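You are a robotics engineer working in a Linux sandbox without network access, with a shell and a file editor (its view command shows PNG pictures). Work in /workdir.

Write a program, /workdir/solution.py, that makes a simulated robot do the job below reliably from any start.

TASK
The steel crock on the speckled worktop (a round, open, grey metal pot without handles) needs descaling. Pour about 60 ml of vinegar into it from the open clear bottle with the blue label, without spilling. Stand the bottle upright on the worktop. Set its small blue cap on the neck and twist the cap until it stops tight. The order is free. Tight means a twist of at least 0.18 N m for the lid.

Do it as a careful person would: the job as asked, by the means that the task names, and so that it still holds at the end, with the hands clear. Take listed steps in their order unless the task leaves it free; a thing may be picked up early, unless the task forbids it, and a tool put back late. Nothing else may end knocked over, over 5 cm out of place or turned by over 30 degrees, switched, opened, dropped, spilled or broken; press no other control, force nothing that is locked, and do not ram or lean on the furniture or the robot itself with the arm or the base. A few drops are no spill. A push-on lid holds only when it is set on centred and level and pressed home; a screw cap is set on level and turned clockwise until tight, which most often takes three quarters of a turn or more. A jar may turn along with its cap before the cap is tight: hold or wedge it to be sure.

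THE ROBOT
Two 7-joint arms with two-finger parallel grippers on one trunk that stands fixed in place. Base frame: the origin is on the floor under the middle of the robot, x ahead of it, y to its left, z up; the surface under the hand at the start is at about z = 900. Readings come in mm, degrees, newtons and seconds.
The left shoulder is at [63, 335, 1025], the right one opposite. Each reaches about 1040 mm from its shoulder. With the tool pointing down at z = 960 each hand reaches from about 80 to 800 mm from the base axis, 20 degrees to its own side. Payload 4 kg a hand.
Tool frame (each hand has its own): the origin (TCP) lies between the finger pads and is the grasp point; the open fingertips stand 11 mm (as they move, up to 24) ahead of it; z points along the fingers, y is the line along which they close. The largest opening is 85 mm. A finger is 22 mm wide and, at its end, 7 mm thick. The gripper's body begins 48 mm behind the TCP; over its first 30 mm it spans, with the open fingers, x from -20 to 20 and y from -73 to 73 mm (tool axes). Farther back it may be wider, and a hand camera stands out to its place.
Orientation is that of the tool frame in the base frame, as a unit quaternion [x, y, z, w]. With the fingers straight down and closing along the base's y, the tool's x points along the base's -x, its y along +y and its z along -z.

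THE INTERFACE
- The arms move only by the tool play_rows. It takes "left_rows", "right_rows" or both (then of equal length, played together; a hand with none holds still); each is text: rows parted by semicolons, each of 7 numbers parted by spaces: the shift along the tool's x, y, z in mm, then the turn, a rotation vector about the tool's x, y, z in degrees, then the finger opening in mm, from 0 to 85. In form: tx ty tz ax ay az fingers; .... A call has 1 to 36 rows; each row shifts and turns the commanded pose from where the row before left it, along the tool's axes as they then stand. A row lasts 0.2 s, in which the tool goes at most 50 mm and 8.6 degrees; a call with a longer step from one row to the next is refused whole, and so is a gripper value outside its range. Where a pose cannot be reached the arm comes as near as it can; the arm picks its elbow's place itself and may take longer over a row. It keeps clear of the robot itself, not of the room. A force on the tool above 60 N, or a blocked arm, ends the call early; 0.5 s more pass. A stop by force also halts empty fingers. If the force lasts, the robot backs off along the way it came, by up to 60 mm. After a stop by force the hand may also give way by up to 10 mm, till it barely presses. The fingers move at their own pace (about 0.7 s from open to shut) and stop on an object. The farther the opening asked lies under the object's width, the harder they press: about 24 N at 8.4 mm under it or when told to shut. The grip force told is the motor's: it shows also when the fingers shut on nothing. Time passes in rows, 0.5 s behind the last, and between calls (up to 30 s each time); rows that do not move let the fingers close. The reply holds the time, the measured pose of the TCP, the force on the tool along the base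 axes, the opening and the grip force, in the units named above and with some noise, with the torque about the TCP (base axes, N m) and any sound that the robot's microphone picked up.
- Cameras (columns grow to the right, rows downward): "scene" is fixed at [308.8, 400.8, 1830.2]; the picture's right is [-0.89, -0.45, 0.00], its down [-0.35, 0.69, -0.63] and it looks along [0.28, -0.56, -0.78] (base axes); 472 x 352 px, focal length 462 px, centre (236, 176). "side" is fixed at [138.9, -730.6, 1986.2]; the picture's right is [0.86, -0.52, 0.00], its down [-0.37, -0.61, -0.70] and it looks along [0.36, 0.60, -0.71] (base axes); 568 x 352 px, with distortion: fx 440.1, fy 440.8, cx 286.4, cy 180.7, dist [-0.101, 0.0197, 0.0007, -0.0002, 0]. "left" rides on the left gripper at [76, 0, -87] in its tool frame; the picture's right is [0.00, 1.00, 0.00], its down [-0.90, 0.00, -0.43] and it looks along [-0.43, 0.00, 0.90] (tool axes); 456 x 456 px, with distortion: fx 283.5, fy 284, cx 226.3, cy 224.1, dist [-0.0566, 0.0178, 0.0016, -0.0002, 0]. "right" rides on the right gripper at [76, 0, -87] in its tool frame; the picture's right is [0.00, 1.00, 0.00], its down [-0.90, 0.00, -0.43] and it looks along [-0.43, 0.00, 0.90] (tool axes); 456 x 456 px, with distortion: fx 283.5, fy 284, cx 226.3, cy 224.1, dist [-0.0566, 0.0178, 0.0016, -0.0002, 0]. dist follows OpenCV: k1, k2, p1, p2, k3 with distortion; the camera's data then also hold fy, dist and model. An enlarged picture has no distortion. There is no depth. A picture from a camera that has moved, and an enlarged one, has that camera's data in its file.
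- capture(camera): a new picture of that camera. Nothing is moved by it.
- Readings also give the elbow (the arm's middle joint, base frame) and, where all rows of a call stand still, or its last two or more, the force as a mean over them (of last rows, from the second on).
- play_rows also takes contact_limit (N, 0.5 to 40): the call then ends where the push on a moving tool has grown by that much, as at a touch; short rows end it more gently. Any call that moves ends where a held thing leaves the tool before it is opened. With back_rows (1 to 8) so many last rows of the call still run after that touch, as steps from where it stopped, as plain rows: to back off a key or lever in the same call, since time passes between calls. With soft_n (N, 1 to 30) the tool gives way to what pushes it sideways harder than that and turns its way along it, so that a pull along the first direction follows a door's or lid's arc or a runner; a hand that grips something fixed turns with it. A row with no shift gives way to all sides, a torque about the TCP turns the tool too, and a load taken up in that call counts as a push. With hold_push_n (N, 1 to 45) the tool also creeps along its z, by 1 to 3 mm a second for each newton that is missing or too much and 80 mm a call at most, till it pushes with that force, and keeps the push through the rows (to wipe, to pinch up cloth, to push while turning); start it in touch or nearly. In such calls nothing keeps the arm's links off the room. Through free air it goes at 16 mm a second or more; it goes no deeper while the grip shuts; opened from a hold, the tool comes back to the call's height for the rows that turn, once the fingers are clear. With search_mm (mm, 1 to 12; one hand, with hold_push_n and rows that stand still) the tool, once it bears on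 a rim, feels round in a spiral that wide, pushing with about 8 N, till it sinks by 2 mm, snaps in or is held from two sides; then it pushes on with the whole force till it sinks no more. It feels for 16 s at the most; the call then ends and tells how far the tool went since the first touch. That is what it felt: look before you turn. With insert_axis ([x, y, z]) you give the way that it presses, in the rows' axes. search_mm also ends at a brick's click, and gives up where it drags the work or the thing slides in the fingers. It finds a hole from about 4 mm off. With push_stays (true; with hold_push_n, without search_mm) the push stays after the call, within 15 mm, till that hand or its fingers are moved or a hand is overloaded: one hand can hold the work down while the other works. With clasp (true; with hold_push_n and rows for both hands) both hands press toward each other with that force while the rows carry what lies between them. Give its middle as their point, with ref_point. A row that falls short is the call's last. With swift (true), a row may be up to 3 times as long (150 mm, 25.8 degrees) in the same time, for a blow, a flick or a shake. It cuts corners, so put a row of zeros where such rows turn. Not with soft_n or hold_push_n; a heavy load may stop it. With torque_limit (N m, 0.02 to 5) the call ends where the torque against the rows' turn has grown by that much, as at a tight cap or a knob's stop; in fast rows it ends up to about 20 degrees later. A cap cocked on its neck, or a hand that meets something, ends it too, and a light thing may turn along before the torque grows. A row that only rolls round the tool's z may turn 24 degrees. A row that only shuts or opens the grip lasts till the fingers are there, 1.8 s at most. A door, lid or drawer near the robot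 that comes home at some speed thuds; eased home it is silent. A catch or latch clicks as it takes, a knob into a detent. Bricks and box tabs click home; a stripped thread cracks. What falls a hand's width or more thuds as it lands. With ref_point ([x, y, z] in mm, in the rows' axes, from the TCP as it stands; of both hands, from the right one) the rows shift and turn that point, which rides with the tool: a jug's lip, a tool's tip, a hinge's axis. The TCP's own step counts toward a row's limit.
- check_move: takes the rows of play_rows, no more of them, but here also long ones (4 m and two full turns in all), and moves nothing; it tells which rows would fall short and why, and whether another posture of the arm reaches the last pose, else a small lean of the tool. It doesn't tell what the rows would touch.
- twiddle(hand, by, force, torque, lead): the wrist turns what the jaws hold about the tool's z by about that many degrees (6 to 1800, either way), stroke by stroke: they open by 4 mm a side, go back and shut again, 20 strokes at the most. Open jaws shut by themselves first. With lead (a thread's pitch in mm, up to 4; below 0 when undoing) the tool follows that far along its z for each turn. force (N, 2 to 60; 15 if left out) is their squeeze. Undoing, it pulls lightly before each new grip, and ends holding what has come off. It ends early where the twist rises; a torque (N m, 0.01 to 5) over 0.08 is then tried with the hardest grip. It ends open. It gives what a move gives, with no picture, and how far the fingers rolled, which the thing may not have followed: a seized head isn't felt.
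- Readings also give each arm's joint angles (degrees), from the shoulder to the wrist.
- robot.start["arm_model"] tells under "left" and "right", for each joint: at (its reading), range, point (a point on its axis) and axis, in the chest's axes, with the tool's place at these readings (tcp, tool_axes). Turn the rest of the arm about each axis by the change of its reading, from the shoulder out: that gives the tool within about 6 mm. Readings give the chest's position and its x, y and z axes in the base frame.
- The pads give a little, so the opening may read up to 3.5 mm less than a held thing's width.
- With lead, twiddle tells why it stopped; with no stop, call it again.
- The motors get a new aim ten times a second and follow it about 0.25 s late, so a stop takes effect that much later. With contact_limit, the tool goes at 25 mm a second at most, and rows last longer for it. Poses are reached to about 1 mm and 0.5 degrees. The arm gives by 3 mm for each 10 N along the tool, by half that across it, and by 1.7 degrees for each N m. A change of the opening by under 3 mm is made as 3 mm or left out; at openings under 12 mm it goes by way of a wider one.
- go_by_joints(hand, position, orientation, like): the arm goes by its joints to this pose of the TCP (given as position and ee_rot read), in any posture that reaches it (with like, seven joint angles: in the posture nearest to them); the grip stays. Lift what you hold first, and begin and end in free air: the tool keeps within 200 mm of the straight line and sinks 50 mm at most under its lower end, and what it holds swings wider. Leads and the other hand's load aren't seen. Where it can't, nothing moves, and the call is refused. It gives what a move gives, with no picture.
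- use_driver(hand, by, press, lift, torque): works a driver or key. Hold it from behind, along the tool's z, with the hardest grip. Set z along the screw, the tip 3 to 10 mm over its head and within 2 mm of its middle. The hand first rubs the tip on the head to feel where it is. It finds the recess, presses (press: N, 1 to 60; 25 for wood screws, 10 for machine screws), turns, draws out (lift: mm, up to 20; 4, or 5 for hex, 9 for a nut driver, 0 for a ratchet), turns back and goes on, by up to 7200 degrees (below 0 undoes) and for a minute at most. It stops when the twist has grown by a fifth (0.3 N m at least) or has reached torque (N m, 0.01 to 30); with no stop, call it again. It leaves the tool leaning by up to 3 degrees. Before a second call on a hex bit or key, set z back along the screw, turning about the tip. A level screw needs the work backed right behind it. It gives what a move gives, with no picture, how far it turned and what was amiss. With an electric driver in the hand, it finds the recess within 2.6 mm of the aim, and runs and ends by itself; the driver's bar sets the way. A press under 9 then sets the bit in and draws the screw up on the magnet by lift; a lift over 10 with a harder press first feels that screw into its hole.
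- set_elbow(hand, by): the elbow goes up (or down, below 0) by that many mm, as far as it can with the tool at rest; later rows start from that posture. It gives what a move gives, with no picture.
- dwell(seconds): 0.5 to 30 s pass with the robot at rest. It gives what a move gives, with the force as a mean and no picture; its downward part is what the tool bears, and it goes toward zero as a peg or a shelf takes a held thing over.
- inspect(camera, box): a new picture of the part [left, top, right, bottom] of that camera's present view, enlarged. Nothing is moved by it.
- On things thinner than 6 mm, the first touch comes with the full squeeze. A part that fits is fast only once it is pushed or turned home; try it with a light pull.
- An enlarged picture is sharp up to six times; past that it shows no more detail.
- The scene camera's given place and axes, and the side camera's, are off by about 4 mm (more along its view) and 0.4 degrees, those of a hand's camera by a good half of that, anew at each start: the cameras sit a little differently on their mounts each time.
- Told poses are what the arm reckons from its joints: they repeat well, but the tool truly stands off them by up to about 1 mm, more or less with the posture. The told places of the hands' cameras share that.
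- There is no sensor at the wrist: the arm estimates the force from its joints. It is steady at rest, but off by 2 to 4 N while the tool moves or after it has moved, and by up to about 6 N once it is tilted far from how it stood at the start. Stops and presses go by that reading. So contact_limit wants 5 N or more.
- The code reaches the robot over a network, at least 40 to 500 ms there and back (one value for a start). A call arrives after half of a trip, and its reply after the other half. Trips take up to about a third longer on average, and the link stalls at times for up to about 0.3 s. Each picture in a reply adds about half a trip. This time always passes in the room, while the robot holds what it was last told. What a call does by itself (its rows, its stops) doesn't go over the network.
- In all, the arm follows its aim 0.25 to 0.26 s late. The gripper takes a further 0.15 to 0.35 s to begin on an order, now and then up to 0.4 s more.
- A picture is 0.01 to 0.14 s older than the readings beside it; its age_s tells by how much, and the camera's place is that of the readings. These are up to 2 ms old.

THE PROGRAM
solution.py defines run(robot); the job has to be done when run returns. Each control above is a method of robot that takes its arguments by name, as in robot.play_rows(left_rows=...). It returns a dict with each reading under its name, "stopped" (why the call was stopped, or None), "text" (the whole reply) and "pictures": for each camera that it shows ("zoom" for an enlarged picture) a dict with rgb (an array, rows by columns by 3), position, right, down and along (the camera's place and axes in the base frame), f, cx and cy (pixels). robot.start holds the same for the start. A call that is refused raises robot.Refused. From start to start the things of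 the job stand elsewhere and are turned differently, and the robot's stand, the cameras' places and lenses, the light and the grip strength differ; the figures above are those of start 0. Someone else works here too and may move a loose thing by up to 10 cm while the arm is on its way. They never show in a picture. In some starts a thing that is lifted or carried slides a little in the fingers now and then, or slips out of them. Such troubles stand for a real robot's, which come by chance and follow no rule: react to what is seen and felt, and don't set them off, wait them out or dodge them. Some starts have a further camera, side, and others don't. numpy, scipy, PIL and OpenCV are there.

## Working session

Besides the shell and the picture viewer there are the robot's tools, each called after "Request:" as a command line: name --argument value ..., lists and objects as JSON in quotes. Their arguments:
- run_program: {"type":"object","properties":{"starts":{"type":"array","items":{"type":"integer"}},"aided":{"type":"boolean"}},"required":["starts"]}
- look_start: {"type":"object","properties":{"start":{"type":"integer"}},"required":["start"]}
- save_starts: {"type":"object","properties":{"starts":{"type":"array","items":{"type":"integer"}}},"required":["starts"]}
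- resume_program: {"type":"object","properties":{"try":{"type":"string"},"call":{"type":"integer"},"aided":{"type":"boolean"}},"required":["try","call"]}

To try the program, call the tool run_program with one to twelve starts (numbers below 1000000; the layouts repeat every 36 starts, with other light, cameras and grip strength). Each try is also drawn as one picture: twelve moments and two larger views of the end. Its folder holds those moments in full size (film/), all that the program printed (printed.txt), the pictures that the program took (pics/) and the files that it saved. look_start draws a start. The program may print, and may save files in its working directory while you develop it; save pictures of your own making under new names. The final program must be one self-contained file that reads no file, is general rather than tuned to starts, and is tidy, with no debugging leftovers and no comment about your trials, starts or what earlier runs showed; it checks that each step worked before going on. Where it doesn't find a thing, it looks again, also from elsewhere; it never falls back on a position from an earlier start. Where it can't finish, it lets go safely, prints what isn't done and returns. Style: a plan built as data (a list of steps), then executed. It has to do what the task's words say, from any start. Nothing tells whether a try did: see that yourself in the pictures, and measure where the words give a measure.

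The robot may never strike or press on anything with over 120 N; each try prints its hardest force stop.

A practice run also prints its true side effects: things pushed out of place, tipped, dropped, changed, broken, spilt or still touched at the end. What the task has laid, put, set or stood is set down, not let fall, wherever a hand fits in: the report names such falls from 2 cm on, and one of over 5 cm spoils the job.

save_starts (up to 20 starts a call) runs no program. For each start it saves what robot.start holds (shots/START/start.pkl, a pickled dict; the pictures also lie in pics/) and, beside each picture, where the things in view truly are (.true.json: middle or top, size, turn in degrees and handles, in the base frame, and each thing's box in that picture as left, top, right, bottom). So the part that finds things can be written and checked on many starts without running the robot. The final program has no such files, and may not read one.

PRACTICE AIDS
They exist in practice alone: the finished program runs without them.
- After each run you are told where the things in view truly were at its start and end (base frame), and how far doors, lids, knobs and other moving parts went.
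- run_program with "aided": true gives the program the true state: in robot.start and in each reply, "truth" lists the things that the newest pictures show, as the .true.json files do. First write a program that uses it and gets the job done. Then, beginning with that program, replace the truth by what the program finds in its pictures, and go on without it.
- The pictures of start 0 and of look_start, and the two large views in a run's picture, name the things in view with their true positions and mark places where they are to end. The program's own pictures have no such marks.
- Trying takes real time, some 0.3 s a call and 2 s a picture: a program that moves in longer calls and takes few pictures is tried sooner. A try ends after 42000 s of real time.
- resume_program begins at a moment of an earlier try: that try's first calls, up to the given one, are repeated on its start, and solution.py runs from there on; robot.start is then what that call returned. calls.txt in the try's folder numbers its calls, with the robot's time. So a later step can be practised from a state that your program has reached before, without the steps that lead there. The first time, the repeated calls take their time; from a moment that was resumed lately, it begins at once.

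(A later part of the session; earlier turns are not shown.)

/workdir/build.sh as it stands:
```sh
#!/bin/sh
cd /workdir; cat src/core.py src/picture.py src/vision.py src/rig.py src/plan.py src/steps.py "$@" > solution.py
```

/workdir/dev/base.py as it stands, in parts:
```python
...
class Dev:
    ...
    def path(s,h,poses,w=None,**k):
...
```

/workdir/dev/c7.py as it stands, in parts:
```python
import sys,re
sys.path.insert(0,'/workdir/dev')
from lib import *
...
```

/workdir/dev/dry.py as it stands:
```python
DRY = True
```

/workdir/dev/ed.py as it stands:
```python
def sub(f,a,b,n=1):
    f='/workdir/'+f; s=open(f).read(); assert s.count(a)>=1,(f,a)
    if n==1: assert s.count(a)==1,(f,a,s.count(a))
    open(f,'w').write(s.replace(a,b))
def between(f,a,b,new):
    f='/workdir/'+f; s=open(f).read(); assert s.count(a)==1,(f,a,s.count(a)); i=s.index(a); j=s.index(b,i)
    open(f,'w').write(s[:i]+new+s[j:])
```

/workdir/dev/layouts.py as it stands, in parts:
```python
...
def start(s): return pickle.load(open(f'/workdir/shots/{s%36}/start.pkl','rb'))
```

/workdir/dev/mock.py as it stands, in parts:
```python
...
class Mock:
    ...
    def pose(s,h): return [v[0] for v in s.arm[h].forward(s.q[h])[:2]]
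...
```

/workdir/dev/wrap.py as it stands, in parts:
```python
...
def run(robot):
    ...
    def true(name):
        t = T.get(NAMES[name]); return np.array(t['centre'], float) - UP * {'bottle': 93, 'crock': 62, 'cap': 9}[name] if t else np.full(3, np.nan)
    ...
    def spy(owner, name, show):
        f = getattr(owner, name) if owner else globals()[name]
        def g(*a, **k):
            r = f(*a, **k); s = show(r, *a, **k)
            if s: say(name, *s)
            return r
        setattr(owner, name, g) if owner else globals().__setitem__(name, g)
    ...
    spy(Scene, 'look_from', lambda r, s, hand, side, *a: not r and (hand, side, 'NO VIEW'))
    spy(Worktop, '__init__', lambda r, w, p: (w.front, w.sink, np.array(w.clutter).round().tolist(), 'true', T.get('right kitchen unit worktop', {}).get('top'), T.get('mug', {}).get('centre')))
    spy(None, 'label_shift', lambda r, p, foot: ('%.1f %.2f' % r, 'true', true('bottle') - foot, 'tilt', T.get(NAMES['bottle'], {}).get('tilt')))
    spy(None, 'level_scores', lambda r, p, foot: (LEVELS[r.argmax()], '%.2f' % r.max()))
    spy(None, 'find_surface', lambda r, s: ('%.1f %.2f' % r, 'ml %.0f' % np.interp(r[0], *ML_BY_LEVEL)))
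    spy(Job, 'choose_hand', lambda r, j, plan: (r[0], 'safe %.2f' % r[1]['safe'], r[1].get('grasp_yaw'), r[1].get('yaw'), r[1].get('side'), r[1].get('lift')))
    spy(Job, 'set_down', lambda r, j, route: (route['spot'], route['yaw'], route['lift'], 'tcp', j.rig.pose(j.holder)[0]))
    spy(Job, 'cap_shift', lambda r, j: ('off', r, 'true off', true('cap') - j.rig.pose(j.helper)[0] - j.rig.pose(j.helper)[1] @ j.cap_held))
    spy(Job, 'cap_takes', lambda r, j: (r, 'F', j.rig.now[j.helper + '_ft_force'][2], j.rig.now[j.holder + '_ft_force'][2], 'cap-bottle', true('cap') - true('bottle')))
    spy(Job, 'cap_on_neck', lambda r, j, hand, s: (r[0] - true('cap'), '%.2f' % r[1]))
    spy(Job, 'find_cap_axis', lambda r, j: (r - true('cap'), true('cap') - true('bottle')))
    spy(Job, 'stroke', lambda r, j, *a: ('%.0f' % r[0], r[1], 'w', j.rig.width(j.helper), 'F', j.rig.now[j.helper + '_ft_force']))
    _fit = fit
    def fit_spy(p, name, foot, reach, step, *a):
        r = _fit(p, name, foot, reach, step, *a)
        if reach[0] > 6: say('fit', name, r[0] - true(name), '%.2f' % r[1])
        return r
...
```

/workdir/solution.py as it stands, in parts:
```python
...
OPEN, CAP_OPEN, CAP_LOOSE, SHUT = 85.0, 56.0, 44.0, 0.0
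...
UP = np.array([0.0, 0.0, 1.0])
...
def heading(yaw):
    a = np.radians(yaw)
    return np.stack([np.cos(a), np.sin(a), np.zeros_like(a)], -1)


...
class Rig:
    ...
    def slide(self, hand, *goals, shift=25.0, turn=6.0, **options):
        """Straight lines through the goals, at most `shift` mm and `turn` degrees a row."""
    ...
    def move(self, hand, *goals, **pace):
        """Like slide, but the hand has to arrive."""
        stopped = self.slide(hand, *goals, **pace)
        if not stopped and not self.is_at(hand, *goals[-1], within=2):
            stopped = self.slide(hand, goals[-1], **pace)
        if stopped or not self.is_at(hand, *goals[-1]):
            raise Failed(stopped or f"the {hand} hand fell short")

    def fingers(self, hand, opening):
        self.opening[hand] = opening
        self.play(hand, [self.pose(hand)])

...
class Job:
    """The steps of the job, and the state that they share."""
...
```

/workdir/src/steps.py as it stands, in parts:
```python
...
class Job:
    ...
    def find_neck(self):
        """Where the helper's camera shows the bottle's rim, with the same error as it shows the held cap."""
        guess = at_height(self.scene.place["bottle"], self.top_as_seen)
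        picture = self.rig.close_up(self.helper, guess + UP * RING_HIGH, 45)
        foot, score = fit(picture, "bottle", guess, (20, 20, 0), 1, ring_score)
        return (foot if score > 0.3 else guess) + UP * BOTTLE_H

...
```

```bash
cd /workdir; cat > dev/trouble3.py <<'E'


# ======== dev: skip the pour; emulate an upward slide of the cap, or a wrong aim ========
_init = Job.__init__
def init(job, robot): _init(job, robot); job.poured = True
Job.__init__ = init
_shift, _state = Job.cap_shift, Counter()
def cap_shift(job):
    seed = int(job.rig.robot.start['pictures']['left']['rgb'].sum())
    mode = seed % 4; _state['n'] += 1
    if mode < 2 and _state['n'] == 1:
        rig, hand = job.rig, job.helper
        over, axes = rig.pose(hand); by = (3.5, 8)[mode]; print('EMULATED SLIDE', by)
        on_rim = job.find_neck() + heading(job.cap_route['neck_yaw']) * 3.5 - axes @ job.cap_held
        rig.move(hand, (on_rim + UP * 22, axes), (on_rim + UP * 8, axes), shift=8)
        rig.slide(hand, (on_rim - UP * 0.5, axes), shift=2)
        rig.fingers(hand, 36); rig.slide(hand, (on_rim - UP * by, axes), shift=2); rig.fingers(hand, SHUT)
        rig.move(hand, (on_rim + UP * 22, axes), (over, axes), shift=8)
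    off = _shift(job)
    if mode == 2 and _state['n'] < 3:
        print('AIM OFF'); job.cap_held = job.cap_held + [0, 7.5, 0] * np.array(_state['n'] == 1); off = off * 0
    return off
Job.cap_shift = cap_shift
E
python - <<'E'
import sys; sys.path.insert(0,'/workdir/dev')
from ed import *
sub('dev/wrap.py',"    spy(Job, 'cap_takes'","    spy(Job, 'find_neck', lambda r, j: (r - true('bottle') - UP * 186,))\n    spy(Job, 'put_cap_back', lambda r, j: (true('cap'), T['lid']['tilt']))\n    spy(Job, 'cap_takes'")
E
cd dev; (python mock.py 0 0 5 11 17 > /tmp/m1.txt 2>&1 &  python mock.py 0 22 28 34 8 > /tmp/m2.txt 2>&1; wait); cat /tmp/m1.txt /tmp/m2.txt | cut -c1-220; cd ..; ./build.sh dev/dry.py dev/trouble3.py dev/wrap.py; python -c "import ast;ast.parse(open('solution.py').read())"
```

```text
0 0 l pour [('0.73', 35)] spot [ 510. -167.] cap 1.43 pitch 90 slack 16 short 0.0 calls 85 hops 19 13s ['Done.']
5 0 l pour [('0.73', 35)] spot [ 467. -180.] cap 0.96 pitch 114 slack 14 short 0.0 calls 85 hops 22 14s ['Done.']
11 0 l pour [('0.73', 35)] spot [ 437. -230.] cap 1.04 pitch 90 slack 13 short 0.0 calls 81 hops 19 13s ['Done.']
17 0 l pour [('0.73', 35)] spot [ 517. -130.] cap 1.50 pitch 102 slack 17 short 0.0 calls 87 hops 23 11s ['Done.']
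22 0 l pour [('0.73', 35)] spot [427.  70.] cap 1.13 pitch 90 slack 13 short 0.0 calls 83 hops 20 13s ['Done.']
28 0 l pour [('0.73', 35)] spot [ 567. -130.] cap 1.50 pitch 78 slack 17 short 0.0 calls 85 hops 20 15s ['Done.']
34 0 l pour [('0.73', 35)] spot [ 467. -280.] cap 1.50 pitch 90 slack 17 short 0.0 calls 83 hops 18 17s ['Done.']
8 0 l pour [('0.73', 35)] spot [ 467. -180.] cap 1.50 pitch 90 slack 17 short 0.0 calls 93 hops 28 12s ['Done.']
```

Request:
run_program --starts '[5326,7021,7060,7099,7138,7177,7216,7255,7294,7333,7372,7411]' --aided true

```text
start 5326: the program ran to its end; ended at 364 s after 151 calls; force stops 0; side effects: none; picture: runs/027_start5326/film.png
truly, at the start (base frame, mm): condiment bottle middle [591.0, -205.0, 993.0], turned -15.0 degrees; steel crock middle [666.0, 150.0, 962.0], turned 105.0 degrees; right kitchen unit worktop top [580.0, -518.0, 900.0], turned -90.0 degrees; mug middle [306.0, -413.0, 944.0], turned 79.0 degrees; lid middle [580.0, 20.0, 909.0], turned -90.0 degrees
truly, at the end (base frame, mm): condiment bottle middle [465.0, -280.0, 993.0], turned -31.0 degrees; steel crock middle [666.0, 150.0, 962.0], turned 105.0 degrees; right kitchen unit worktop top [580.0, -518.0, 900.0], turned -90.0 degrees; lid middle [465.0, -280.0, 1081.0], turned -66.0 degrees; mug middle [306.0, -413.0, 944.0], turned 79.0 degrees
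EMULATED SLIDE 8
set the cap on the neck: the cap did not take on the thread
set the cap on the neck: the cap did not take on the thread
take the cap: stopped in row 6 (right hand): the held thing left the tool; the commanded pose is now the measured one
Done.

start 7021: the program ran to its end; ended at 272 s after 139 calls; force stops 0; side effects: none; picture: runs/027_start7021/film.png
truly, at the start (base frame, mm): condiment bottle middle [318.0, -163.0, 993.0], turned 171.0 degrees; steel crock middle [744.0, -206.0, 962.0], turned 109.0 degrees; right kitchen unit worktop top [580.0, -518.0, 900.0], turned -90.0 degrees; mug middle [423.0, -516.0, 944.0], turned 80.0 degrees; lid middle [580.0, 20.0, 909.0], turned -90.0 degrees; tumbler middle [680.0, -15.0, 1558.0], turned 113.0 degrees
truly, at the end (base frame, mm): condiment bottle middle [318.0, -162.0, 993.0], turned 162.0 degrees; steel crock middle [744.0, -206.0, 962.0], turned 109.0 degrees; right kitchen unit worktop top [580.0, -518.0, 900.0], turned -90.0 degrees; lid middle [318.0, -162.0, 1080.0], turned -8.0 degrees; mug middle [423.0, -516.0, 944.0], turned 80.0 degrees
AIM OFF
set the cap on the neck: the cap did not take on the thread
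AIM OFF
set the cap on the neck: the cap did not take on the thread
Done.

start 7060: the program ran to its end; ended at 306 s after 146 calls; force stops 0; side effects: none; picture: runs/027_start7060/film.png
truly, at the start (base frame, mm): condiment bottle middle [501.0, -462.0, 993.0], turned 36.0 degrees; steel crock middle [730.0, -202.0, 962.0], turned -123.0 degrees; right kitchen unit worktop top [630.0, -518.0, 900.0], turned -90.0 degrees; lid middle [630.0, 20.0, 909.0], turned -90.0 degrees
truly, at the end (base frame, mm): condiment bottle middle [509.0, -276.0, 993.0], turned 68.0 degrees; steel crock middle [730.0, -202.0, 962.0], turned -123.0 degrees; right kitchen unit worktop top [630.0, -518.0, 900.0], turned -90.0 degrees; lid middle [509.0, -276.0, 1080.0], turned -32.0 degrees; mug middle [473.0, -603.0, 944.0], turned 80.0 degrees; plate middle [790.0, -500.0, 911.0], turned -90.0 degrees
truly, parts that move: tap spout turns from 0 (shut) to 60 (open) degrees: 0 at the start, 0 to 0 on the way, 0 at the end
take the cap: there is no free way with the cap
Done.

start 7099: the program ran to its end; ended at 401 s after 220 calls; force stops 0; side effects: none; picture: runs/027_start7099/film.png
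truly, at the start (base frame, mm): condiment bottle middle [390.0, -116.0, 993.0], turned 139.0 degrees; steel crock middle [623.0, -227.0, 962.0], turned 98.0 degrees; right kitchen unit worktop top [580.0, -518.0, 900.0], turned -90.0 degrees; lid middle [580.0, 20.0, 909.0], turned -90.0 degrees; tumbler middle [680.0, -15.0, 1558.0], turned 113.0 degrees
truly, at the end (base frame, mm): condiment bottle middle [423.0, -29.0, 993.0], turned 147.0 degrees; steel crock middle [623.0, -227.0, 962.0], turned 98.0 degrees; right kitchen unit worktop top [580.0, -518.0, 900.0], turned -90.0 degrees; lid middle [423.0, -29.0, 1080.0], turned 119.0 degrees
truly, parts that move: top kitchen unit pan drawer slides from 0 (shut) to 475 (open) mm: 0 at the start, 0 to 0 on the way, 0 at the end; tap spout turns from 0 (shut) to 60 (open) degrees: 0 at the start, 0 to 0 on the way, 0 at the end; tap lever turns from 0 (shut) to 40 (open) degrees: 0 at the start, 0 to 0 on the way, 0 at the end
EMULATED SLIDE 8
set the cap on the neck: stopped in row 6 (right hand): the held thing left the tool; the commanded pose is now the measured one
take the cap: the cap has fallen over
Done.

start 7138: the program ran to its end; ended at 312 s after 145 calls; force stops 0; side effects: none; picture: runs/027_start7138/film.png
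truly, at the start (base frame, mm): condiment bottle middle [682.0, -128.0, 993.0], turned 158.0 degrees; steel crock middle [724.0, 185.0, 962.0], turned -118.0 degrees
truly, at the end (base frame, mm): condiment bottle middle [484.0, 170.0, 993.0], turned -137.0 degrees; steel crock middle [674.0, 224.0, 962.0], turned -119.0 degrees; lid middle [484.0, 170.0, 1080.0], turned -9.0 degrees; dishwasher program dial middle [383.0, -55.0, 777.0], turned to 0.0 degrees (shut 0.0, open 240.0)
truly, parts that move: dishwasher program dial turns from 0 (shut) to 240 (open) degrees: 0 at the start, 0 to 0 on the way, 0 at the end
EMULATED SLIDE 3.5
set the cap on the neck: the cap did not take on the thread
set the cap on the neck: the cap did not take on the thread
Done.

start 7177: the program ran to its end; ended at 454 s after 228 calls; force stops 0; side effects: none; picture: runs/027_start7177/film.png
truly, at the start (base frame, mm): condiment bottle middle [652.0, -198.0, 993.0], turned 42.0 degrees; steel crock middle [815.0, 116.0, 962.0], turned 68.0 degrees; right kitchen unit worktop top [630.0, -568.0, 900.0], turned -90.0 degrees; mug middle [473.0, -311.0, 944.0], turned 79.0 degrees
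truly, at the end (base frame, mm): condiment bottle middle [394.0, 22.0, 993.0], turned 57.0 degrees; steel crock middle [815.0, 116.0, 962.0], turned 68.0 degrees; right kitchen unit worktop top [630.0, -568.0, 900.0], turned -90.0 degrees; lid middle [394.0, 22.0, 1080.0], turned 2.0 degrees; mug middle [473.0, -311.0, 944.0], turned 79.0 degrees
truly, parts that move: tap spout turns from 0 (shut) to 60 (open) degrees: 0 at the start, 0 to 0 on the way, 0 at the end; tap lever turns from 0 (shut) to 40 (open) degrees: 0 at the start, 0 to 0 on the way, 0 at the end
take the bottle: the bottle slid in the fingers
take the bottle: the bottle slid in the fingers
take the cap: there is no free way with the cap
EMULATED SLIDE 8
set the cap on the neck: the cap did not take on the thread
set the cap on the neck: the cap did not take on the thread
Done.

start 7216: the program ran to its end; ended at 413 s after 225 calls; force stops 0; side effects: none; picture: runs/027_start7216/film.png
truly, at the start (base frame, mm): condiment bottle middle [417.0, -72.0, 993.0], turned -169.0 degrees; steel crock middle [811.0, -50.0, 962.0], turned -12.0 degrees; right kitchen unit worktop top [630.0, -568.0, 900.0], turned -90.0 degrees; lid middle [630.0, -30.0, 909.0], turned -90.0 degrees
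truly, at the end (base frame, mm): condiment bottle middle [410.0, -67.0, 993.0], turned 177.0 degrees; steel crock middle [811.0, -50.0, 962.0], turned -12.0 degrees; right kitchen unit worktop top [630.0, -568.0, 900.0], turned -90.0 degrees; lid middle [410.0, -67.0, 1080.0], turned -138.0 degrees
truly, parts that move: tap spout turns from 0 (shut) to 60 (open) degrees: 0 at the start, 0 to 0 on the way, 0 at the end
EMULATED SLIDE 8
set the cap on the neck: stopped in row 7 (right hand): the held thing left the tool; the commanded pose is now the measured one
take the cap: the cap is not to be seen
Done.

start 7255: the program ran to its end; ended at 335 s after 176 calls; force stops 0; side effects: none; picture: runs/027_start7255/film.png
truly, at the start (base frame, mm): condiment bottle middle [652.0, 292.0, 993.0], turned -127.0 degrees; steel crock middle [740.0, 102.0, 962.0], turned -2.0 degrees; right kitchen unit worktop top [630.0, -468.0, 900.0], turned -90.0 degrees; mug middle [473.0, -226.0, 944.0], turned 79.0 degrees; lid middle [630.0, 70.0, 909.0], turned -90.0 degrees
truly, at the end (base frame, mm): condiment bottle middle [520.0, 172.0, 993.0], turned -111.0 degrees; steel crock middle [740.0, 102.0, 962.0], turned -2.0 degrees; lid middle [520.0, 172.0, 1080.0], turned 54.0 degrees; mug middle [473.0, -226.0, 944.0], turned 79.0 degrees
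truly, parts that move: tap spout turns from 0 (shut) to 60 (open) degrees: 0 at the start, 0 to 0 on the way, 0 at the end; tap lever turns from 0 (shut) to 40 (open) degrees: 0 at the start, 0 to 0 on the way, 0 at the end
EMULATED SLIDE 8
set the cap on the neck: the cap slid in the fingers
take the cap: there is no free way with the cap
take the bottle: there is no free way to the bottle
Done.

start 7294: the program ran to its end; ended at 573 s after 292 calls; force stops 0; side effects: none; picture: runs/027_start7294/film.png
truly, at the start (base frame, mm): condiment bottle middle [569.0, 80.0, 993.0], turned 0.0 degrees; steel crock middle [806.0, 211.0, 962.0], turned 174.0 degrees; right kitchen unit worktop top [580.0, -518.0, 900.0], turned -90.0 degrees; lid middle [580.0, 20.0, 909.0], turned -90.0 degrees; tumbler middle [680.0, -103.0, 1558.0], turned 172.0 degrees; tumbler middle [680.0, -15.0, 1558.0], turned 112.0 degrees
truly, at the end (base frame, mm): condiment bottle middle [429.0, 218.0, 993.0], turned 26.0 degrees; steel crock middle [806.0, 211.0, 962.0], turned 174.0 degrees; right kitchen unit worktop top [580.0, -518.0, 900.0], turned -90.0 degrees; lid middle [429.0, 218.0, 1080.0], turned 111.0 degrees; dishwasher power button middle [292.0, -45.0, 771.0], slid to -0.0 (shut 0.0, open 2.0)
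truly, parts that move: tap spout turns from 0 (shut) to 60 (open) degrees: 0 at the start, 0 to 0 on the way, 0 at the end; dishwasher power button slides from 0 (shut) to 2 (open) mm: -0 at the start, -0 to -0 on the way, -0 at the end; dishwasher program dial turns from 0 (shut) to 240 (open) degrees: 0 at the start, 0 to 0 on the way, 0 at the end
take the cap: stopped in row 6 (left hand): the held thing left the tool; the commanded pose is now the measured one
take the cap: stopped in row 6 (left hand): the held thing left the tool; the commanded pose is now the measured one
take the cap: the cap has fallen over
turn the cap the right way up: stopped in row 4 (left hand): the held thing left the tool; the commanded pose is now the measured one
EMULATED SLIDE 3.5
set the cap on the neck: the cap did not take on the thread
set the cap on the neck: the cap did not take on the thread
Done.

start 7333: the program ran to its end; ended at 227 s after 124 calls; force stops 0; side effects: none; picture: runs/027_start7333/film.png
truly, at the start (base frame, mm): condiment bottle middle [608.0, -126.0, 993.0], turned -87.0 degrees; steel crock middle [807.0, -13.0, 962.0], turned -152.0 degrees; right kitchen unit worktop top [630.0, -518.0, 900.0], turned -90.0 degrees; lid middle [630.0, 20.0, 909.0], turned -90.0 degrees
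truly, at the end (base frame, mm): condiment bottle middle [512.0, -33.0, 993.0], turned -77.0 degrees; steel crock middle [807.0, -13.0, 962.0], turned -152.0 degrees; right kitchen unit worktop top [630.0, -518.0, 900.0], turned -90.0 degrees; lid middle [512.0, -33.0, 1080.0], turned 107.0 degrees
EMULATED SLIDE 3.5
set the cap on the neck: stopped in row 6 (left hand): the held thing left the tool; the commanded pose is now the measured one
Done.

start 7372: the program ran to its end; ended at 314 s after 172 calls; force stops 0; side effects: none; picture: runs/027_start7372/film.png
truly, at the start (base frame, mm): condiment bottle middle [640.0, -27.0, 993.0], turned -69.0 degrees; steel crock middle [861.0, 195.0, 962.0], turned -15.0 degrees; right kitchen unit worktop top [680.0, -468.0, 900.0], turned -90.0 degrees
truly, at the end (base frame, mm): condiment bottle middle [558.0, -130.0, 993.0], turned -77.0 degrees; steel crock middle [861.0, 195.0, 962.0], turned -15.0 degrees; right kitchen unit worktop top [680.0, -468.0, 900.0], turned -90.0 degrees; lid middle [558.0, -130.0, 1080.0], turned -10.0 degrees; mug middle [523.0, -479.0, 944.0], turned 79.0 degrees
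truly, parts that move: tap spout turns from 0 (shut) to 60 (open) degrees: 0 at the start, 0 to 0 on the way, 0 at the end
take the cap: stopped in row 3 (right hand): the held thing left the tool; the commanded pose is now the measured one
AIM OFF
set the cap on the neck: the cap did not take on the thread
AIM OFF
set the cap on the neck: the cap did not take on the thread
set the cap on the neck: stopped in row 4 (right hand): the held thing left the tool; the commanded pose is now the measured one
Done.

start 7411: the program ran to its end; ended at 295 s after 151 calls; force stops 0; side effects: none; picture: runs/027_start7411/film.png
truly, at the start (base frame, mm): condiment bottle middle [644.0, -257.0, 993.0], turned -171.0 degrees; steel crock middle [674.0, -110.0, 962.0], turned -163.0 degrees; right kitchen unit worktop top [680.0, -518.0, 900.0], turned -90.0 degrees; lid middle [680.0, 20.0, 909.0], turned -90.0 degrees; mug middle [523.0, -577.0, 944.0], turned 79.0 degrees
truly, at the end (base frame, mm): condiment bottle middle [442.0, -30.0, 993.0], turned -129.0 degrees; steel crock middle [674.0, -110.0, 962.0], turned -163.0 degrees; right kitchen unit worktop top [680.0, -518.0, 900.0], turned -90.0 degrees; lid middle [442.0, -30.0, 1080.0], turned -34.0 degrees
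truly, parts that move: top kitchen unit pan drawer slides from 0 (shut) to 475 (open) mm: 0 at the start, 0 to 0 on the way, 0 at the end
EMULATED SLIDE 8
set the cap on the neck: the cap did not take on the thread
set the cap on the neck: the cap did not take on the thread
Done.
```

```bash
cd /workdir; for s in 5326 7138 7177 7294 7411 7255 7333 7099; do echo "--- $s"; grep -E "cap_shift|find_neck|since touch|cap_takes|put_cap_back|FAILED|stop: 6.*|fit cap|'yaw'" runs/027_start$s/diag.txt | sed -n '/yaw/,$p' | sed -E 's/np.float64//g; s/stopped in //; s/the force on the tool changed by as mu(ch)?//' | awk '!/fit cap/' | cut -c1-140 | head -24; done
```

```text
--- 5326
61 {'yaw': (60.0), 'pitch': (78.0), 'neck_yaw': (-30.0), 'safe': (1.383932651345091)}
63 find_neck [ 0.7 -1.9 -1. ]
70 cap_shift off [ 0.2 -0.8  0.2] true off [0.7 1.  4.9]
71 find_neck [ 0.7 -1.9 -1. ]
73 stop: 6 row 6 (right hand): c [3.5, 1.4, 5.1] [-2.3, 0.2, -0.4] bottle [ 465. -280.  900.] 0
74 since touch [-6.0, -0.7, -1.1]
76 cap_takes False F 0.2 3.3 cap-bottle [ -6.  -4. 199.]
76 FAILED the cap did not take on the thread
76 {'yaw': (60.0), 'pitch': (78.0), 'neck_yaw': (-30.0), 'safe': (1.383932651345091)}
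78 cap_shift off [ 0.  -1.   0.2] true off [ 0.3 -0.1  4.5]
79 find_neck [ 0.9 -2.1 -1. ]
81 stop: 6 row 5 (right hand): c [3.6, 1.8, 3.5] [-0.7, 1.0, 1.2] bottle [ 465. -280.  900.] 0
82 since touch [3.9, -2.5, -12.7]
84 cap_takes False F 1.4 2.5 cap-bottle [  8.  -4. 191.]
87 stop: 6 row 11 (right hand):  [4.0, 1.5, 2.5] [-1.5, 0.2, -0.3] bottle [ 466. -279.  900.] 0
87 put_cap_back [582.  20. 908.] 38
87 FAILED the cap did not take on the thread
100 FAILED row 6 (right hand): the held thing left the tool; the commanded pose is now the measured one
114 {'yaw': (30.0), 'pitch': (78.0), 'neck_yaw': (-30.0), 'safe': (1.261070825727156)}
116 cap_shift off [ 0.8 -0.2  0. ] true off [0.4 2.4 1.3]
117 find_neck [ 0.4 -1.9 -1.2]
119 stop: 6 row 13 (right hand):  [4.3, 0.6, 2.8] [-2.9, 0.9, 2.5] bottle [ 465. -280.  900.] 0
120 since touch [-0.4, 0.2, -0.1]
123 cap_takes True F 3.6 2.8 cap-bottle [  0.   0. 174.]
--- 7138
64 {'yaw': (-150.0), 'pitch': (102.0), 'neck_yaw': (-150.0), 'safe': (1.4885111230200987)}
66 find_neck [-0.3  1.1 -0.8]
73 cap_shift off [ 2.8  2.  -6.8] true off [-1.3 -2.  -1.1]
74 find_neck [-0.3  1.1 -0.8]
76 stop: 6 row 7 (left hand):  [0.2, 0.0, 0.0] [4.6, -3.3, 3.2] bottle [483. 170. 900.] 0
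77 since touch [-0.5, -0.1, 0.0]
79 cap_takes False F -0.8 3.3 cap-bottle [ -5.  -5. 188.]
79 FAILED the cap did not take on the thread
79 {'yaw': (-150.0), 'pitch': (102.0), 'neck_yaw': (-150.0), 'safe': (1.4885111230200987)}
81 cap_shift off [ 2.   2.  -6.5] true off [-0.9 -1.5 -2. ]
82 find_neck [-0.6  1.1 -0.8]
84 stop: 6 row 11 (left hand): c [0.1, 0.2, 1.5] [5.7, -2.3, 3.0] bottle [484. 170. 900.] 0
85 since touch [0.9, 6.4, -1.3]
87 cap_takes False F -2.0 3.9 cap-bottle [ -5.   2. 186.]
89 stop: 6 row 10 (left hand): c [-0.3, -1.1, 2.1] [5.1, -3.2, 3.0] bottle [484. 170. 900.] 1
89 put_cap_back [677.  71. 906.] 29
89 FAILED the cap did not take on the thread
104 {'yaw': (-150.0), 'pitch': (102.0), 'neck_yaw': (-150.0), 'safe': (1.2125233966415783)}
106 cap_shift off [-0.5 -0.8  1. ] true off [ 1.3 -1.4 -0.1]
107 find_neck [-0.6  2.1 -0.5]
109 stop: 6 row 13 (left hand): c [0.1, -0.4, 0.5] [5.9, -3.5, 3.5] bottle [484. 170. 900.] 1
110 since touch [-0.1, -0.7, -0.1]
113 cap_takes True F 4.7 3.1 cap-bottle [  0.   0. 174.]
--- 7177
148 {'yaw': (60.0), 'pitch': (90.0), 'neck_yaw': (90.0), 'safe': (1.435312897228505)}
150 find_neck [-1.9  0.9  0.2]
157 cap_shift off [-0.2 -4.5 -5.8] true off [2.6 1.  1. ]
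158 find_neck [-1.9  1.1  0.2]
160 stop: 6 row 16 (right hand):  [-0.9, -0.8, -3.3] [-1.4, -0.3, -0.5] bottle [395.  23. 900.] 0
162 cap_takes False F -1.2 -3.1 cap-bottle [  1.   5. 191.]
162 FAILED the cap did not take on the thread
162 {'yaw': (60.0), 'pitch': (90.0), 'neck_yaw': (90.0), 'safe': (1.435312897228505)}
164 cap_shift off [-0.5 -5.8 -5.2] true off [2.4 0.8 2.2]
165 find_neck [-1.9  0.9  0.2]
167 stop: 6 row 14 (right hand):  [-0.7, -0.9, -3.0] [-1.5, 0.5, -0.3] bottle [395.  23. 900.] 0
168 since touch [-1.3, 0.4, -0.5]
170 cap_takes False F -1.0 -0.5 cap-bottle [  1.  10. 187.]
173 stop: 6 row 12 (right hand):  [-0.5, -1.5, -1.4] [-0.3, -1.7, 1.9] bottle [394.  22. 900.] 1
173 put_cap_back [628. -29. 907.] 34
173 FAILED the cap did not take on the thread
188 {'yaw': (60.0), 'pitch': (90.0), 'neck_yaw': (90.0), 'safe': (1.5)}
190 cap_shift off [0.8 0.3 0.2] true off [ 2.3 -0.8 -0.2]
191 find_neck [-2.2 -1.1  0.5]
193 stop: 6 row 14 (right hand):  [-0.6, -1.3, -2.2] [0.4, 0.5, -0.1] bottle [394.  22. 900.] 1
194 since touch [-0.8, -0.7, -0.1]
197 cap_takes True F 3.9 -1.5 cap-bottle [  0.  -2. 175.]
--- 7294
115 turn_cap_over {'yaw': 30.0, 'pitch': 33.0, 'swivel': 0.0, 'tip': 90.0, 'spot': [467.0, 20.0, 0.1], 'safe': 1.5}
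137 FAILED row 4 (left hand): the held thing left the tool; the commanded pose is now the measured one
163 stop: 6 row 14 (right hand):  [-0.4, -1.3, 0.1] [-2.0, 3.2, 1.7] bottle [464. 169. 900.] 0
165 turn_cap_over {'yaw': -80.0, 'pitch': 123.0, 'swivel': 60.0, 'tip': -90.0, 'spot': [427.0, 20.0, 0.0], 'safe': 1.5}
196 stop: 6 row 21 (right hand):  [0.1, -2.5, -0.7] [1.5, 0.1, -1.0] bottle [428. 217. 900.] 0
215 {'yaw': (-180.0), 'pitch': (114.0), 'neck_yaw': (-120.0), 'safe': (0.6301934460644361)}
217 find_neck [0.6 3.7 1.2]
224 cap_shift off [-1.  -0.2 -4. ] true off [-1.1 -3.8 -4.1]
225 find_neck [0.4 3.9 1.2]
227 stop: 6 row 5 (left hand):  [0.3, -0.2, 0.6] [2.0, -0.4, 0.5] bottle [429. 218. 900.] 0
228 since touch [3.2, 0.1, -1.5]
230 cap_takes False F -1.3 2.0 cap-bottle [  2.   1. 198.]
230 FAILED the cap did not take on the thread
230 {'yaw': (-180.0), 'pitch': (114.0), 'neck_yaw': (-120.0), 'safe': (0.6301934460644361)}
232 cap_shift off [-1.  -1.  -4.2] true off [-1.6 -4.6 -4.1]
233 find_neck [1.1 2.2 1.2]
235 stop: 6 row 5 (left hand):  [0.9, 0.3, 0.5] [1.8, -1.2, 1.6] bottle [430. 217. 900.] 1
236 since touch [1.5, -1.4, -7.4]
238 cap_takes False F 0.6 1.2 cap-bottle [ -1.  -5. 194.]
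241 stop: 6 row 10 (left hand): c [-0.4, -1.3, -0.2] [2.0, -0.5, 0.5] bottle [430. 217. 900.] 1
241 put_cap_back [422.  21. 904.] 17
241 FAILED the cap did not take on the thread
255 {'yaw': (-180.0), 'pitch': (114.0), 'neck_yaw': (-120.0), 'safe': (0.2605451353407839)}
257 cap_shift off [-0.8  0.   1.2] true off [ 0.3 -2.1 -0.6]
--- 7411
69 {'yaw': (120.0), 'pitch': (102.0), 'neck_yaw': (90.0), 'safe': (1.1622215493726826)}
71 find_neck [-0.7  0.1  1.5]
78 cap_shift off [-0.5 -2.5 -0.5] true off [0.3 0.3 1.2]
79 find_neck [-0.7  0.1  1.5]
81 stop: 6 row 6 (left hand):  [-0.6, 0.7, 1.6] [-4.4, -0.9, -1.3] bottle [442. -30. 900.] 0
82 since touch [1.4, 4.7, -8.0]
84 cap_takes False F 1.2 -1.6 cap-bottle [  2.   6. 194.]
84 FAILED the cap did not take on the thread
84 {'yaw': (120.0), 'pitch': (102.0), 'neck_yaw': (90.0), 'safe': (1.1622215493726826)}
86 cap_shift off [-1.  -2.8 -0.2] true off [-0.1  0.3  0.7]
87 find_neck [-0.9  0.1  1.5]
89 stop: 6 row 11 (left hand): c [0.2, 0.4, 1.4] [-3.2, 0.0, -2.2] bottle [442. -30. 900.] 0
90 since touch [0.3, -0.3, -1.2]
92 cap_takes False F 0.1 -0.6 cap-bottle [  2.   5. 187.]
95 stop: 6 row 12 (left hand): c [0.2, 0.2, 1.6] [-3.5, -1.8, -0.8] bottle [442. -30. 900.] 1
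95 put_cap_back [679.  20. 906.] 24
95 FAILED the cap did not take on the thread
110 {'yaw': (120.0), 'pitch': (102.0), 'neck_yaw': (90.0), 'safe': (1.1758970275230083)}
112 cap_shift off [-0.5  0.  -0.5] true off [ 0.1 -0.  -1.9]
113 find_neck [-1.2  1.1  1.5]
115 stop: 6 row 13 (left hand): c [0.6, 1.8, 1.4] [-4.0, -1.3, -1.0] bottle [442. -30. 900.] 0
116 since touch [0.2, -0.8, 0.0]
119 cap_takes True F 3.7 -2.1 cap-bottle [  0.   0. 174.]
--- 7255
67 {'yaw': (-180.0), 'pitch': (114.0), 'neck_yaw': (-210.0), 'safe': (0.8637804845284108)}
69 find_neck [ 3.2 -3.7  0.2]
76 cap_shift off [ 5.8 -4.  -6.5] true off [-7.5  6.8  0.1]
78 stop: 6 row 10 (right hand):  [-1.0, -1.3, 1.9] [0.7, 1.2, 1.2] bottle [517. -29. 900.] 0
78 put_cap_back [623.  68. 908.] 42
78 FAILED the cap slid in the fingers
82 FAILED there is no free way with the cap
89 FAILED there is no free way to the bottle
116 stop: 6 row 21 (right hand):  [-0.3, 0.2, 0.3] [-0.4, 3.0, -1.9] bottle [520. 172. 900.] 0
135 {'yaw': (-150.0), 'pitch': (114.0), 'neck_yaw': (-120.0), 'safe': (1.3788664454470947)}
137 cap_shift off [-0.5 -1.   0.8] true off [ 0.5 -0.7 -2.8]
138 find_neck [-0.9  1.1  2.5]
140 stop: 6 row 7 (left hand):  [-2.8, -0.6, 1.1] [-1.3, 2.2, 1.1] bottle [520. 172. 900.] 0
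141 since touch [-1.9, -1.9, -11.3]
144 cap_takes True F 0.4 1.5 cap-bottle [ -1.  -1. 175.]
--- 7333
58 {'yaw': (-90.0), 'pitch': (78.0), 'neck_yaw': (0.0), 'safe': (0.9664843534525204)}
60 find_neck [-1.9  2.1 -1.8]
66 FAILED row 6 (left hand): the held thing left the tool; the commanded pose is now the measured one
83 {'yaw': (-120.0), 'pitch': (66.0), 'neck_yaw': (-90.0), 'safe': (0.07671014542405412)}
85 cap_shift off [ 0.5  0.8 -1.8] true off [0.1 0.1 1.2]
86 find_neck [ 0.1  0.1 -1.5]
88 stop: 6 row 15 (left hand): c [0.6, 0.3, 1.3] [-2.1, 2.2, -1.1] bottle [513. -33. 900.] 0
91 cap_takes True F -1.8 -0.8 cap-bottle [  0.   0. 174.]
--- 7099
60 {'yaw': (-30.0), 'pitch': (90.0), 'neck_yaw': (-30.0), 'safe': (0.751817202288881)}
62 find_neck [-1.1 -2.8 -2.5]
68 FAILED row 6 (right hand): the held thing left the tool; the commanded pose is now the measured one
72 FAILED the cap has fallen over
91 stop: 6 row 14 (right hand):  [1.9, 1.4, -0.3] [0.4, -2.3, 0.9] bottle [426. -28. 900.] 0
93 turn_cap_over {'yaw': -30.0, 'pitch': 33.0, 'swivel': -60.0, 'tip': 90.0, 'spot': [547.0, -380.0, 0.1], 'safe': 1.0}
113 stop: 6 row 16 (right hand):  [0.4, 0.0, 0.4] [1.7, 0.1, 0.1] bottle [426. -28. 900.] 0
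115 turn_cap_over {'yaw': 270.0, 'pitch': 90.0, 'swivel': 90.0, 'tip': 0.0, 'spot': [544.6, -370.8, 0.0], 'safe': 1.5}
137 stop: 6 row 13 (right hand):  [1.9, 0.4, 1.0] [2.5, -3.5, 1.0] bottle [426. -28. 900.] 0
139 turn_cap_over {'yaw': -180.0, 'pitch': 123.0, 'swivel': -90.0, 'tip': -90.0, 'spot': [547.0, -330.0, 0.0], 'safe': 1.5}
164 stop: 6 row 20 (left hand): c [2.0, 0.6, -3.7] [1.7, -0.9, -1.9] bottle [423. -29. 900.] 0
184 {'yaw': (-90.0), 'pitch': (102.0), 'neck_yaw': (-60.0), 'safe': (1.5)}
186 cap_shift off [-0.8 -0.5  0.2] true off [1.  1.9 2.3]
187 find_neck [-3.3 -1.1 -2. ]
189 stop: 6 row 14 (right hand):  [4.3, -0.2, -0.9] [2.2, -1.5, 0.4] bottle [423. -30. 900.] 0
192 cap_takes True F -2.5 -0.5 cap-bottle [  0.   0. 174.]
```

```bash
cd /workdir; for s in 7060 7177; do echo "--- $s"; grep -E "==|FAILED|sight|set_down|choose_hand|NO VIEW|yaw|REFUSED|__init__" runs/027_start$s/diag.txt | sed -E 's/np.float64//g; s/stopped in //' | cut -c1-150 | head -64; done
```

```text
--- 7060
0 == free the hands t 0.0 real 0
0 == find the things t 0.0 real 0
3 sight left bottle False 
4 sight left crock True [-1. -2.]
5 sight left cap True [-1.5 -3. ]
8 sight right bottle False 
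13 sight right bottle True [ 1.2 -0.2]
25 __init__ 327.0 268.0 [[795.0, -520.0, 115.0, 95.0], [570.0, -800.0, 107.0, 95.0], [465.0, -795.0, 91.0, 95.0], [655.0, -745.0, 73.0, 95.0], [490.0,
25 == turn the cap the right way up t 36.1 real 112
25 == take the bottle t 36.1 real 112
25 choose_hand right safe 1.50 -90.0 None None None
34 sight right bottle True [ 1.8 -1.5]
36 sight right bottle True [ 1.5 -1.2]
41 == carry the bottle to the crock t 67.7 real 255
41 == choose a place for the bottle t 67.7 real 255
42 sight left cap True [2.2 0.5]
42 == pour 60 ml into the crock t 67.7 real 267
42 == stand the bottle on the worktop t 67.7 real 267
53 set_down [592.  120.    0.6] 15.0 35.0 tcp [592.7 120.3 958. ]
53 == steady the bottle t 112.1 real 486
56 sight right bottle True [2.4 0.7]
58 == take the cap t 120.3 real 518
58 FAILED there is no free way with the cap
58 == free the hands t 120.3 real 518
60 == find the things t 125.5 real 542
60 == turn the cap the right way up t 125.5 real 542
60 == take the bottle t 125.5 real 542
60 choose_hand left safe 1.50 45.0 None None None
69 sight left bottle True [-0.6  3.2]
71 sight left bottle True [0.4 3.7]
76 == carry the bottle to the crock t 158.6 real 670
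76 == choose a place for the bottle t 158.6 real 670
77 sight right cap True [ 0.8 -1.5]
77 == pour 60 ml into the crock t 158.6 real 681
77 == stand the bottle on the worktop t 158.6 real 681
86 set_down [ 512.  -280.     0.3] -30.0 35.0 tcp [ 511.7 -280.6  958.4]
86 == steady the bottle t 195.3 real 853
89 sight left bottle True [ 2.3 -0.1]
91 == take the cap t 203.2 real 886
99 sight right cap True [ 0.2 -0.5]
105 {'yaw': (60.0), 'pitch': (90.0), 'neck_yaw': (30.0), 'safe': (1.1240478443034676)}
105 == set the cap on the neck t 233.7 real 1043
113 == twist the cap tight t 248.2 real 1126
141 == let go t 294.5 real 1380
--- 7177
0 == free the hands t 0.0 real 0
0 == find the things t 0.0 real 0
3 sight left bottle False 
5 sight left crock False 
5 sight left cap False 
8 sight right bottle False 
10 sight right crock False 
12 sight right cap False 
15 sight right bottle True [2.  2.5]
17 sight right crock False 
19 sight right cap False 
23 sight left crock True [-5.5 -4.5]
24 sight left cap True [nan nan]
32 __init__ 327.0 223.0 [[800.0, -565.0, 114.0, 95.0], [635.0, -800.0, 72.0, 95.0], [525.0, -800.0, 69.0, 95.0], [575.0, -800.0, 69.0, 95.0], [460.0, 
32 == turn the cap the right way up t 30.3 real 104
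32 == take the bottle t 30.3 real 104
32 choose_hand right safe 1.50 75.0 None None None
39 sight right bottle True [-1.5  1. ]
41 sight right bottle True [-1.5  2. ]
46 FAILED the bottle slid in the fingers
46 == free the hands t 56.9 real 220
49 set_down [ 650.5 -196.     0. ] 75.0 35.0 tcp [ 650.7 -196.1  992.1]
51 == find the things t 66.3 real 266
51 == turn the cap the right way up t 66.3 real 266
51 == take the bottle t 66.3 real 266
51 choose_hand right safe 1.50 75.0 None None None
61 sight right bottle True [-1.9  0.8]
63 sight right bottle True [-1.9  1.3]
68 FAILED the bottle slid in the fingers
68 == free the hands t 100.2 real 395
71 set_down [ 649.1 -196.7    0. ] 75.0 35.0 tcp [ 649.3 -196.3  990.1]
73 == find the things t 110.6 real 447
73 == turn the cap the right way up t 110.6 real 447
73 == take the bottle t 110.6 real 447
73 choose_hand right safe 1.50 75.0 None None None
81 sight right bottle True [-1.4  1.8]
83 sight right bottle True [-1.4  2.1]
88 == carry the bottle to the crock t 137.8 real 560
88 == choose a place for the bottle t 137.8 real 560
89 sight left cap True [-4.  -3.5]
89 == pour 60 ml into the crock t 137.8 real 567
89 == stand the bottle on the worktop t 137.8 real 567
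98 set_down [472.  120.    0.3] 120.0 35.0 tcp [471.8 119.9 959.2]
98 == steady the bottle t 168.3 real 707
101 sight right bottle True [-2.6  0.8]
103 == take the cap t 176.6 real 743
103 FAILED there is no free way with the cap
103 == free the hands t 176.6 real 743
105 == find the things t 182.1 real 766
105 == turn the cap the right way up t 182.1 real 766
105 == take the bottle t 182.1 real 766
105 choose_hand left safe 1.50 -90.0 None None None
116 sight left bottle True [ 1.2 -5.8]
118 sight left bottle True [ 0.4 -6. ]
123 == carry the bottle to the crock t 217.3 real 900
123 == choose a place for the bottle t 217.3 real 900
124 sight right cap True [-1.2 -1. ]
124 == pour 60 ml into the crock t 217.3 real 908
124 == stand the bottle on the worktop t 217.3 real 908
129 set_down [392.   20.    0.1] -105.0 35.0 tcp [392.1  19.8 959. ]
129 == steady the bottle t 236.7 real 998
132 sight left bottle True [ 0.1 -5.9]
134 == take the cap t 245.3 real 1033
142 sight right cap True [-1.2  1.8]
```

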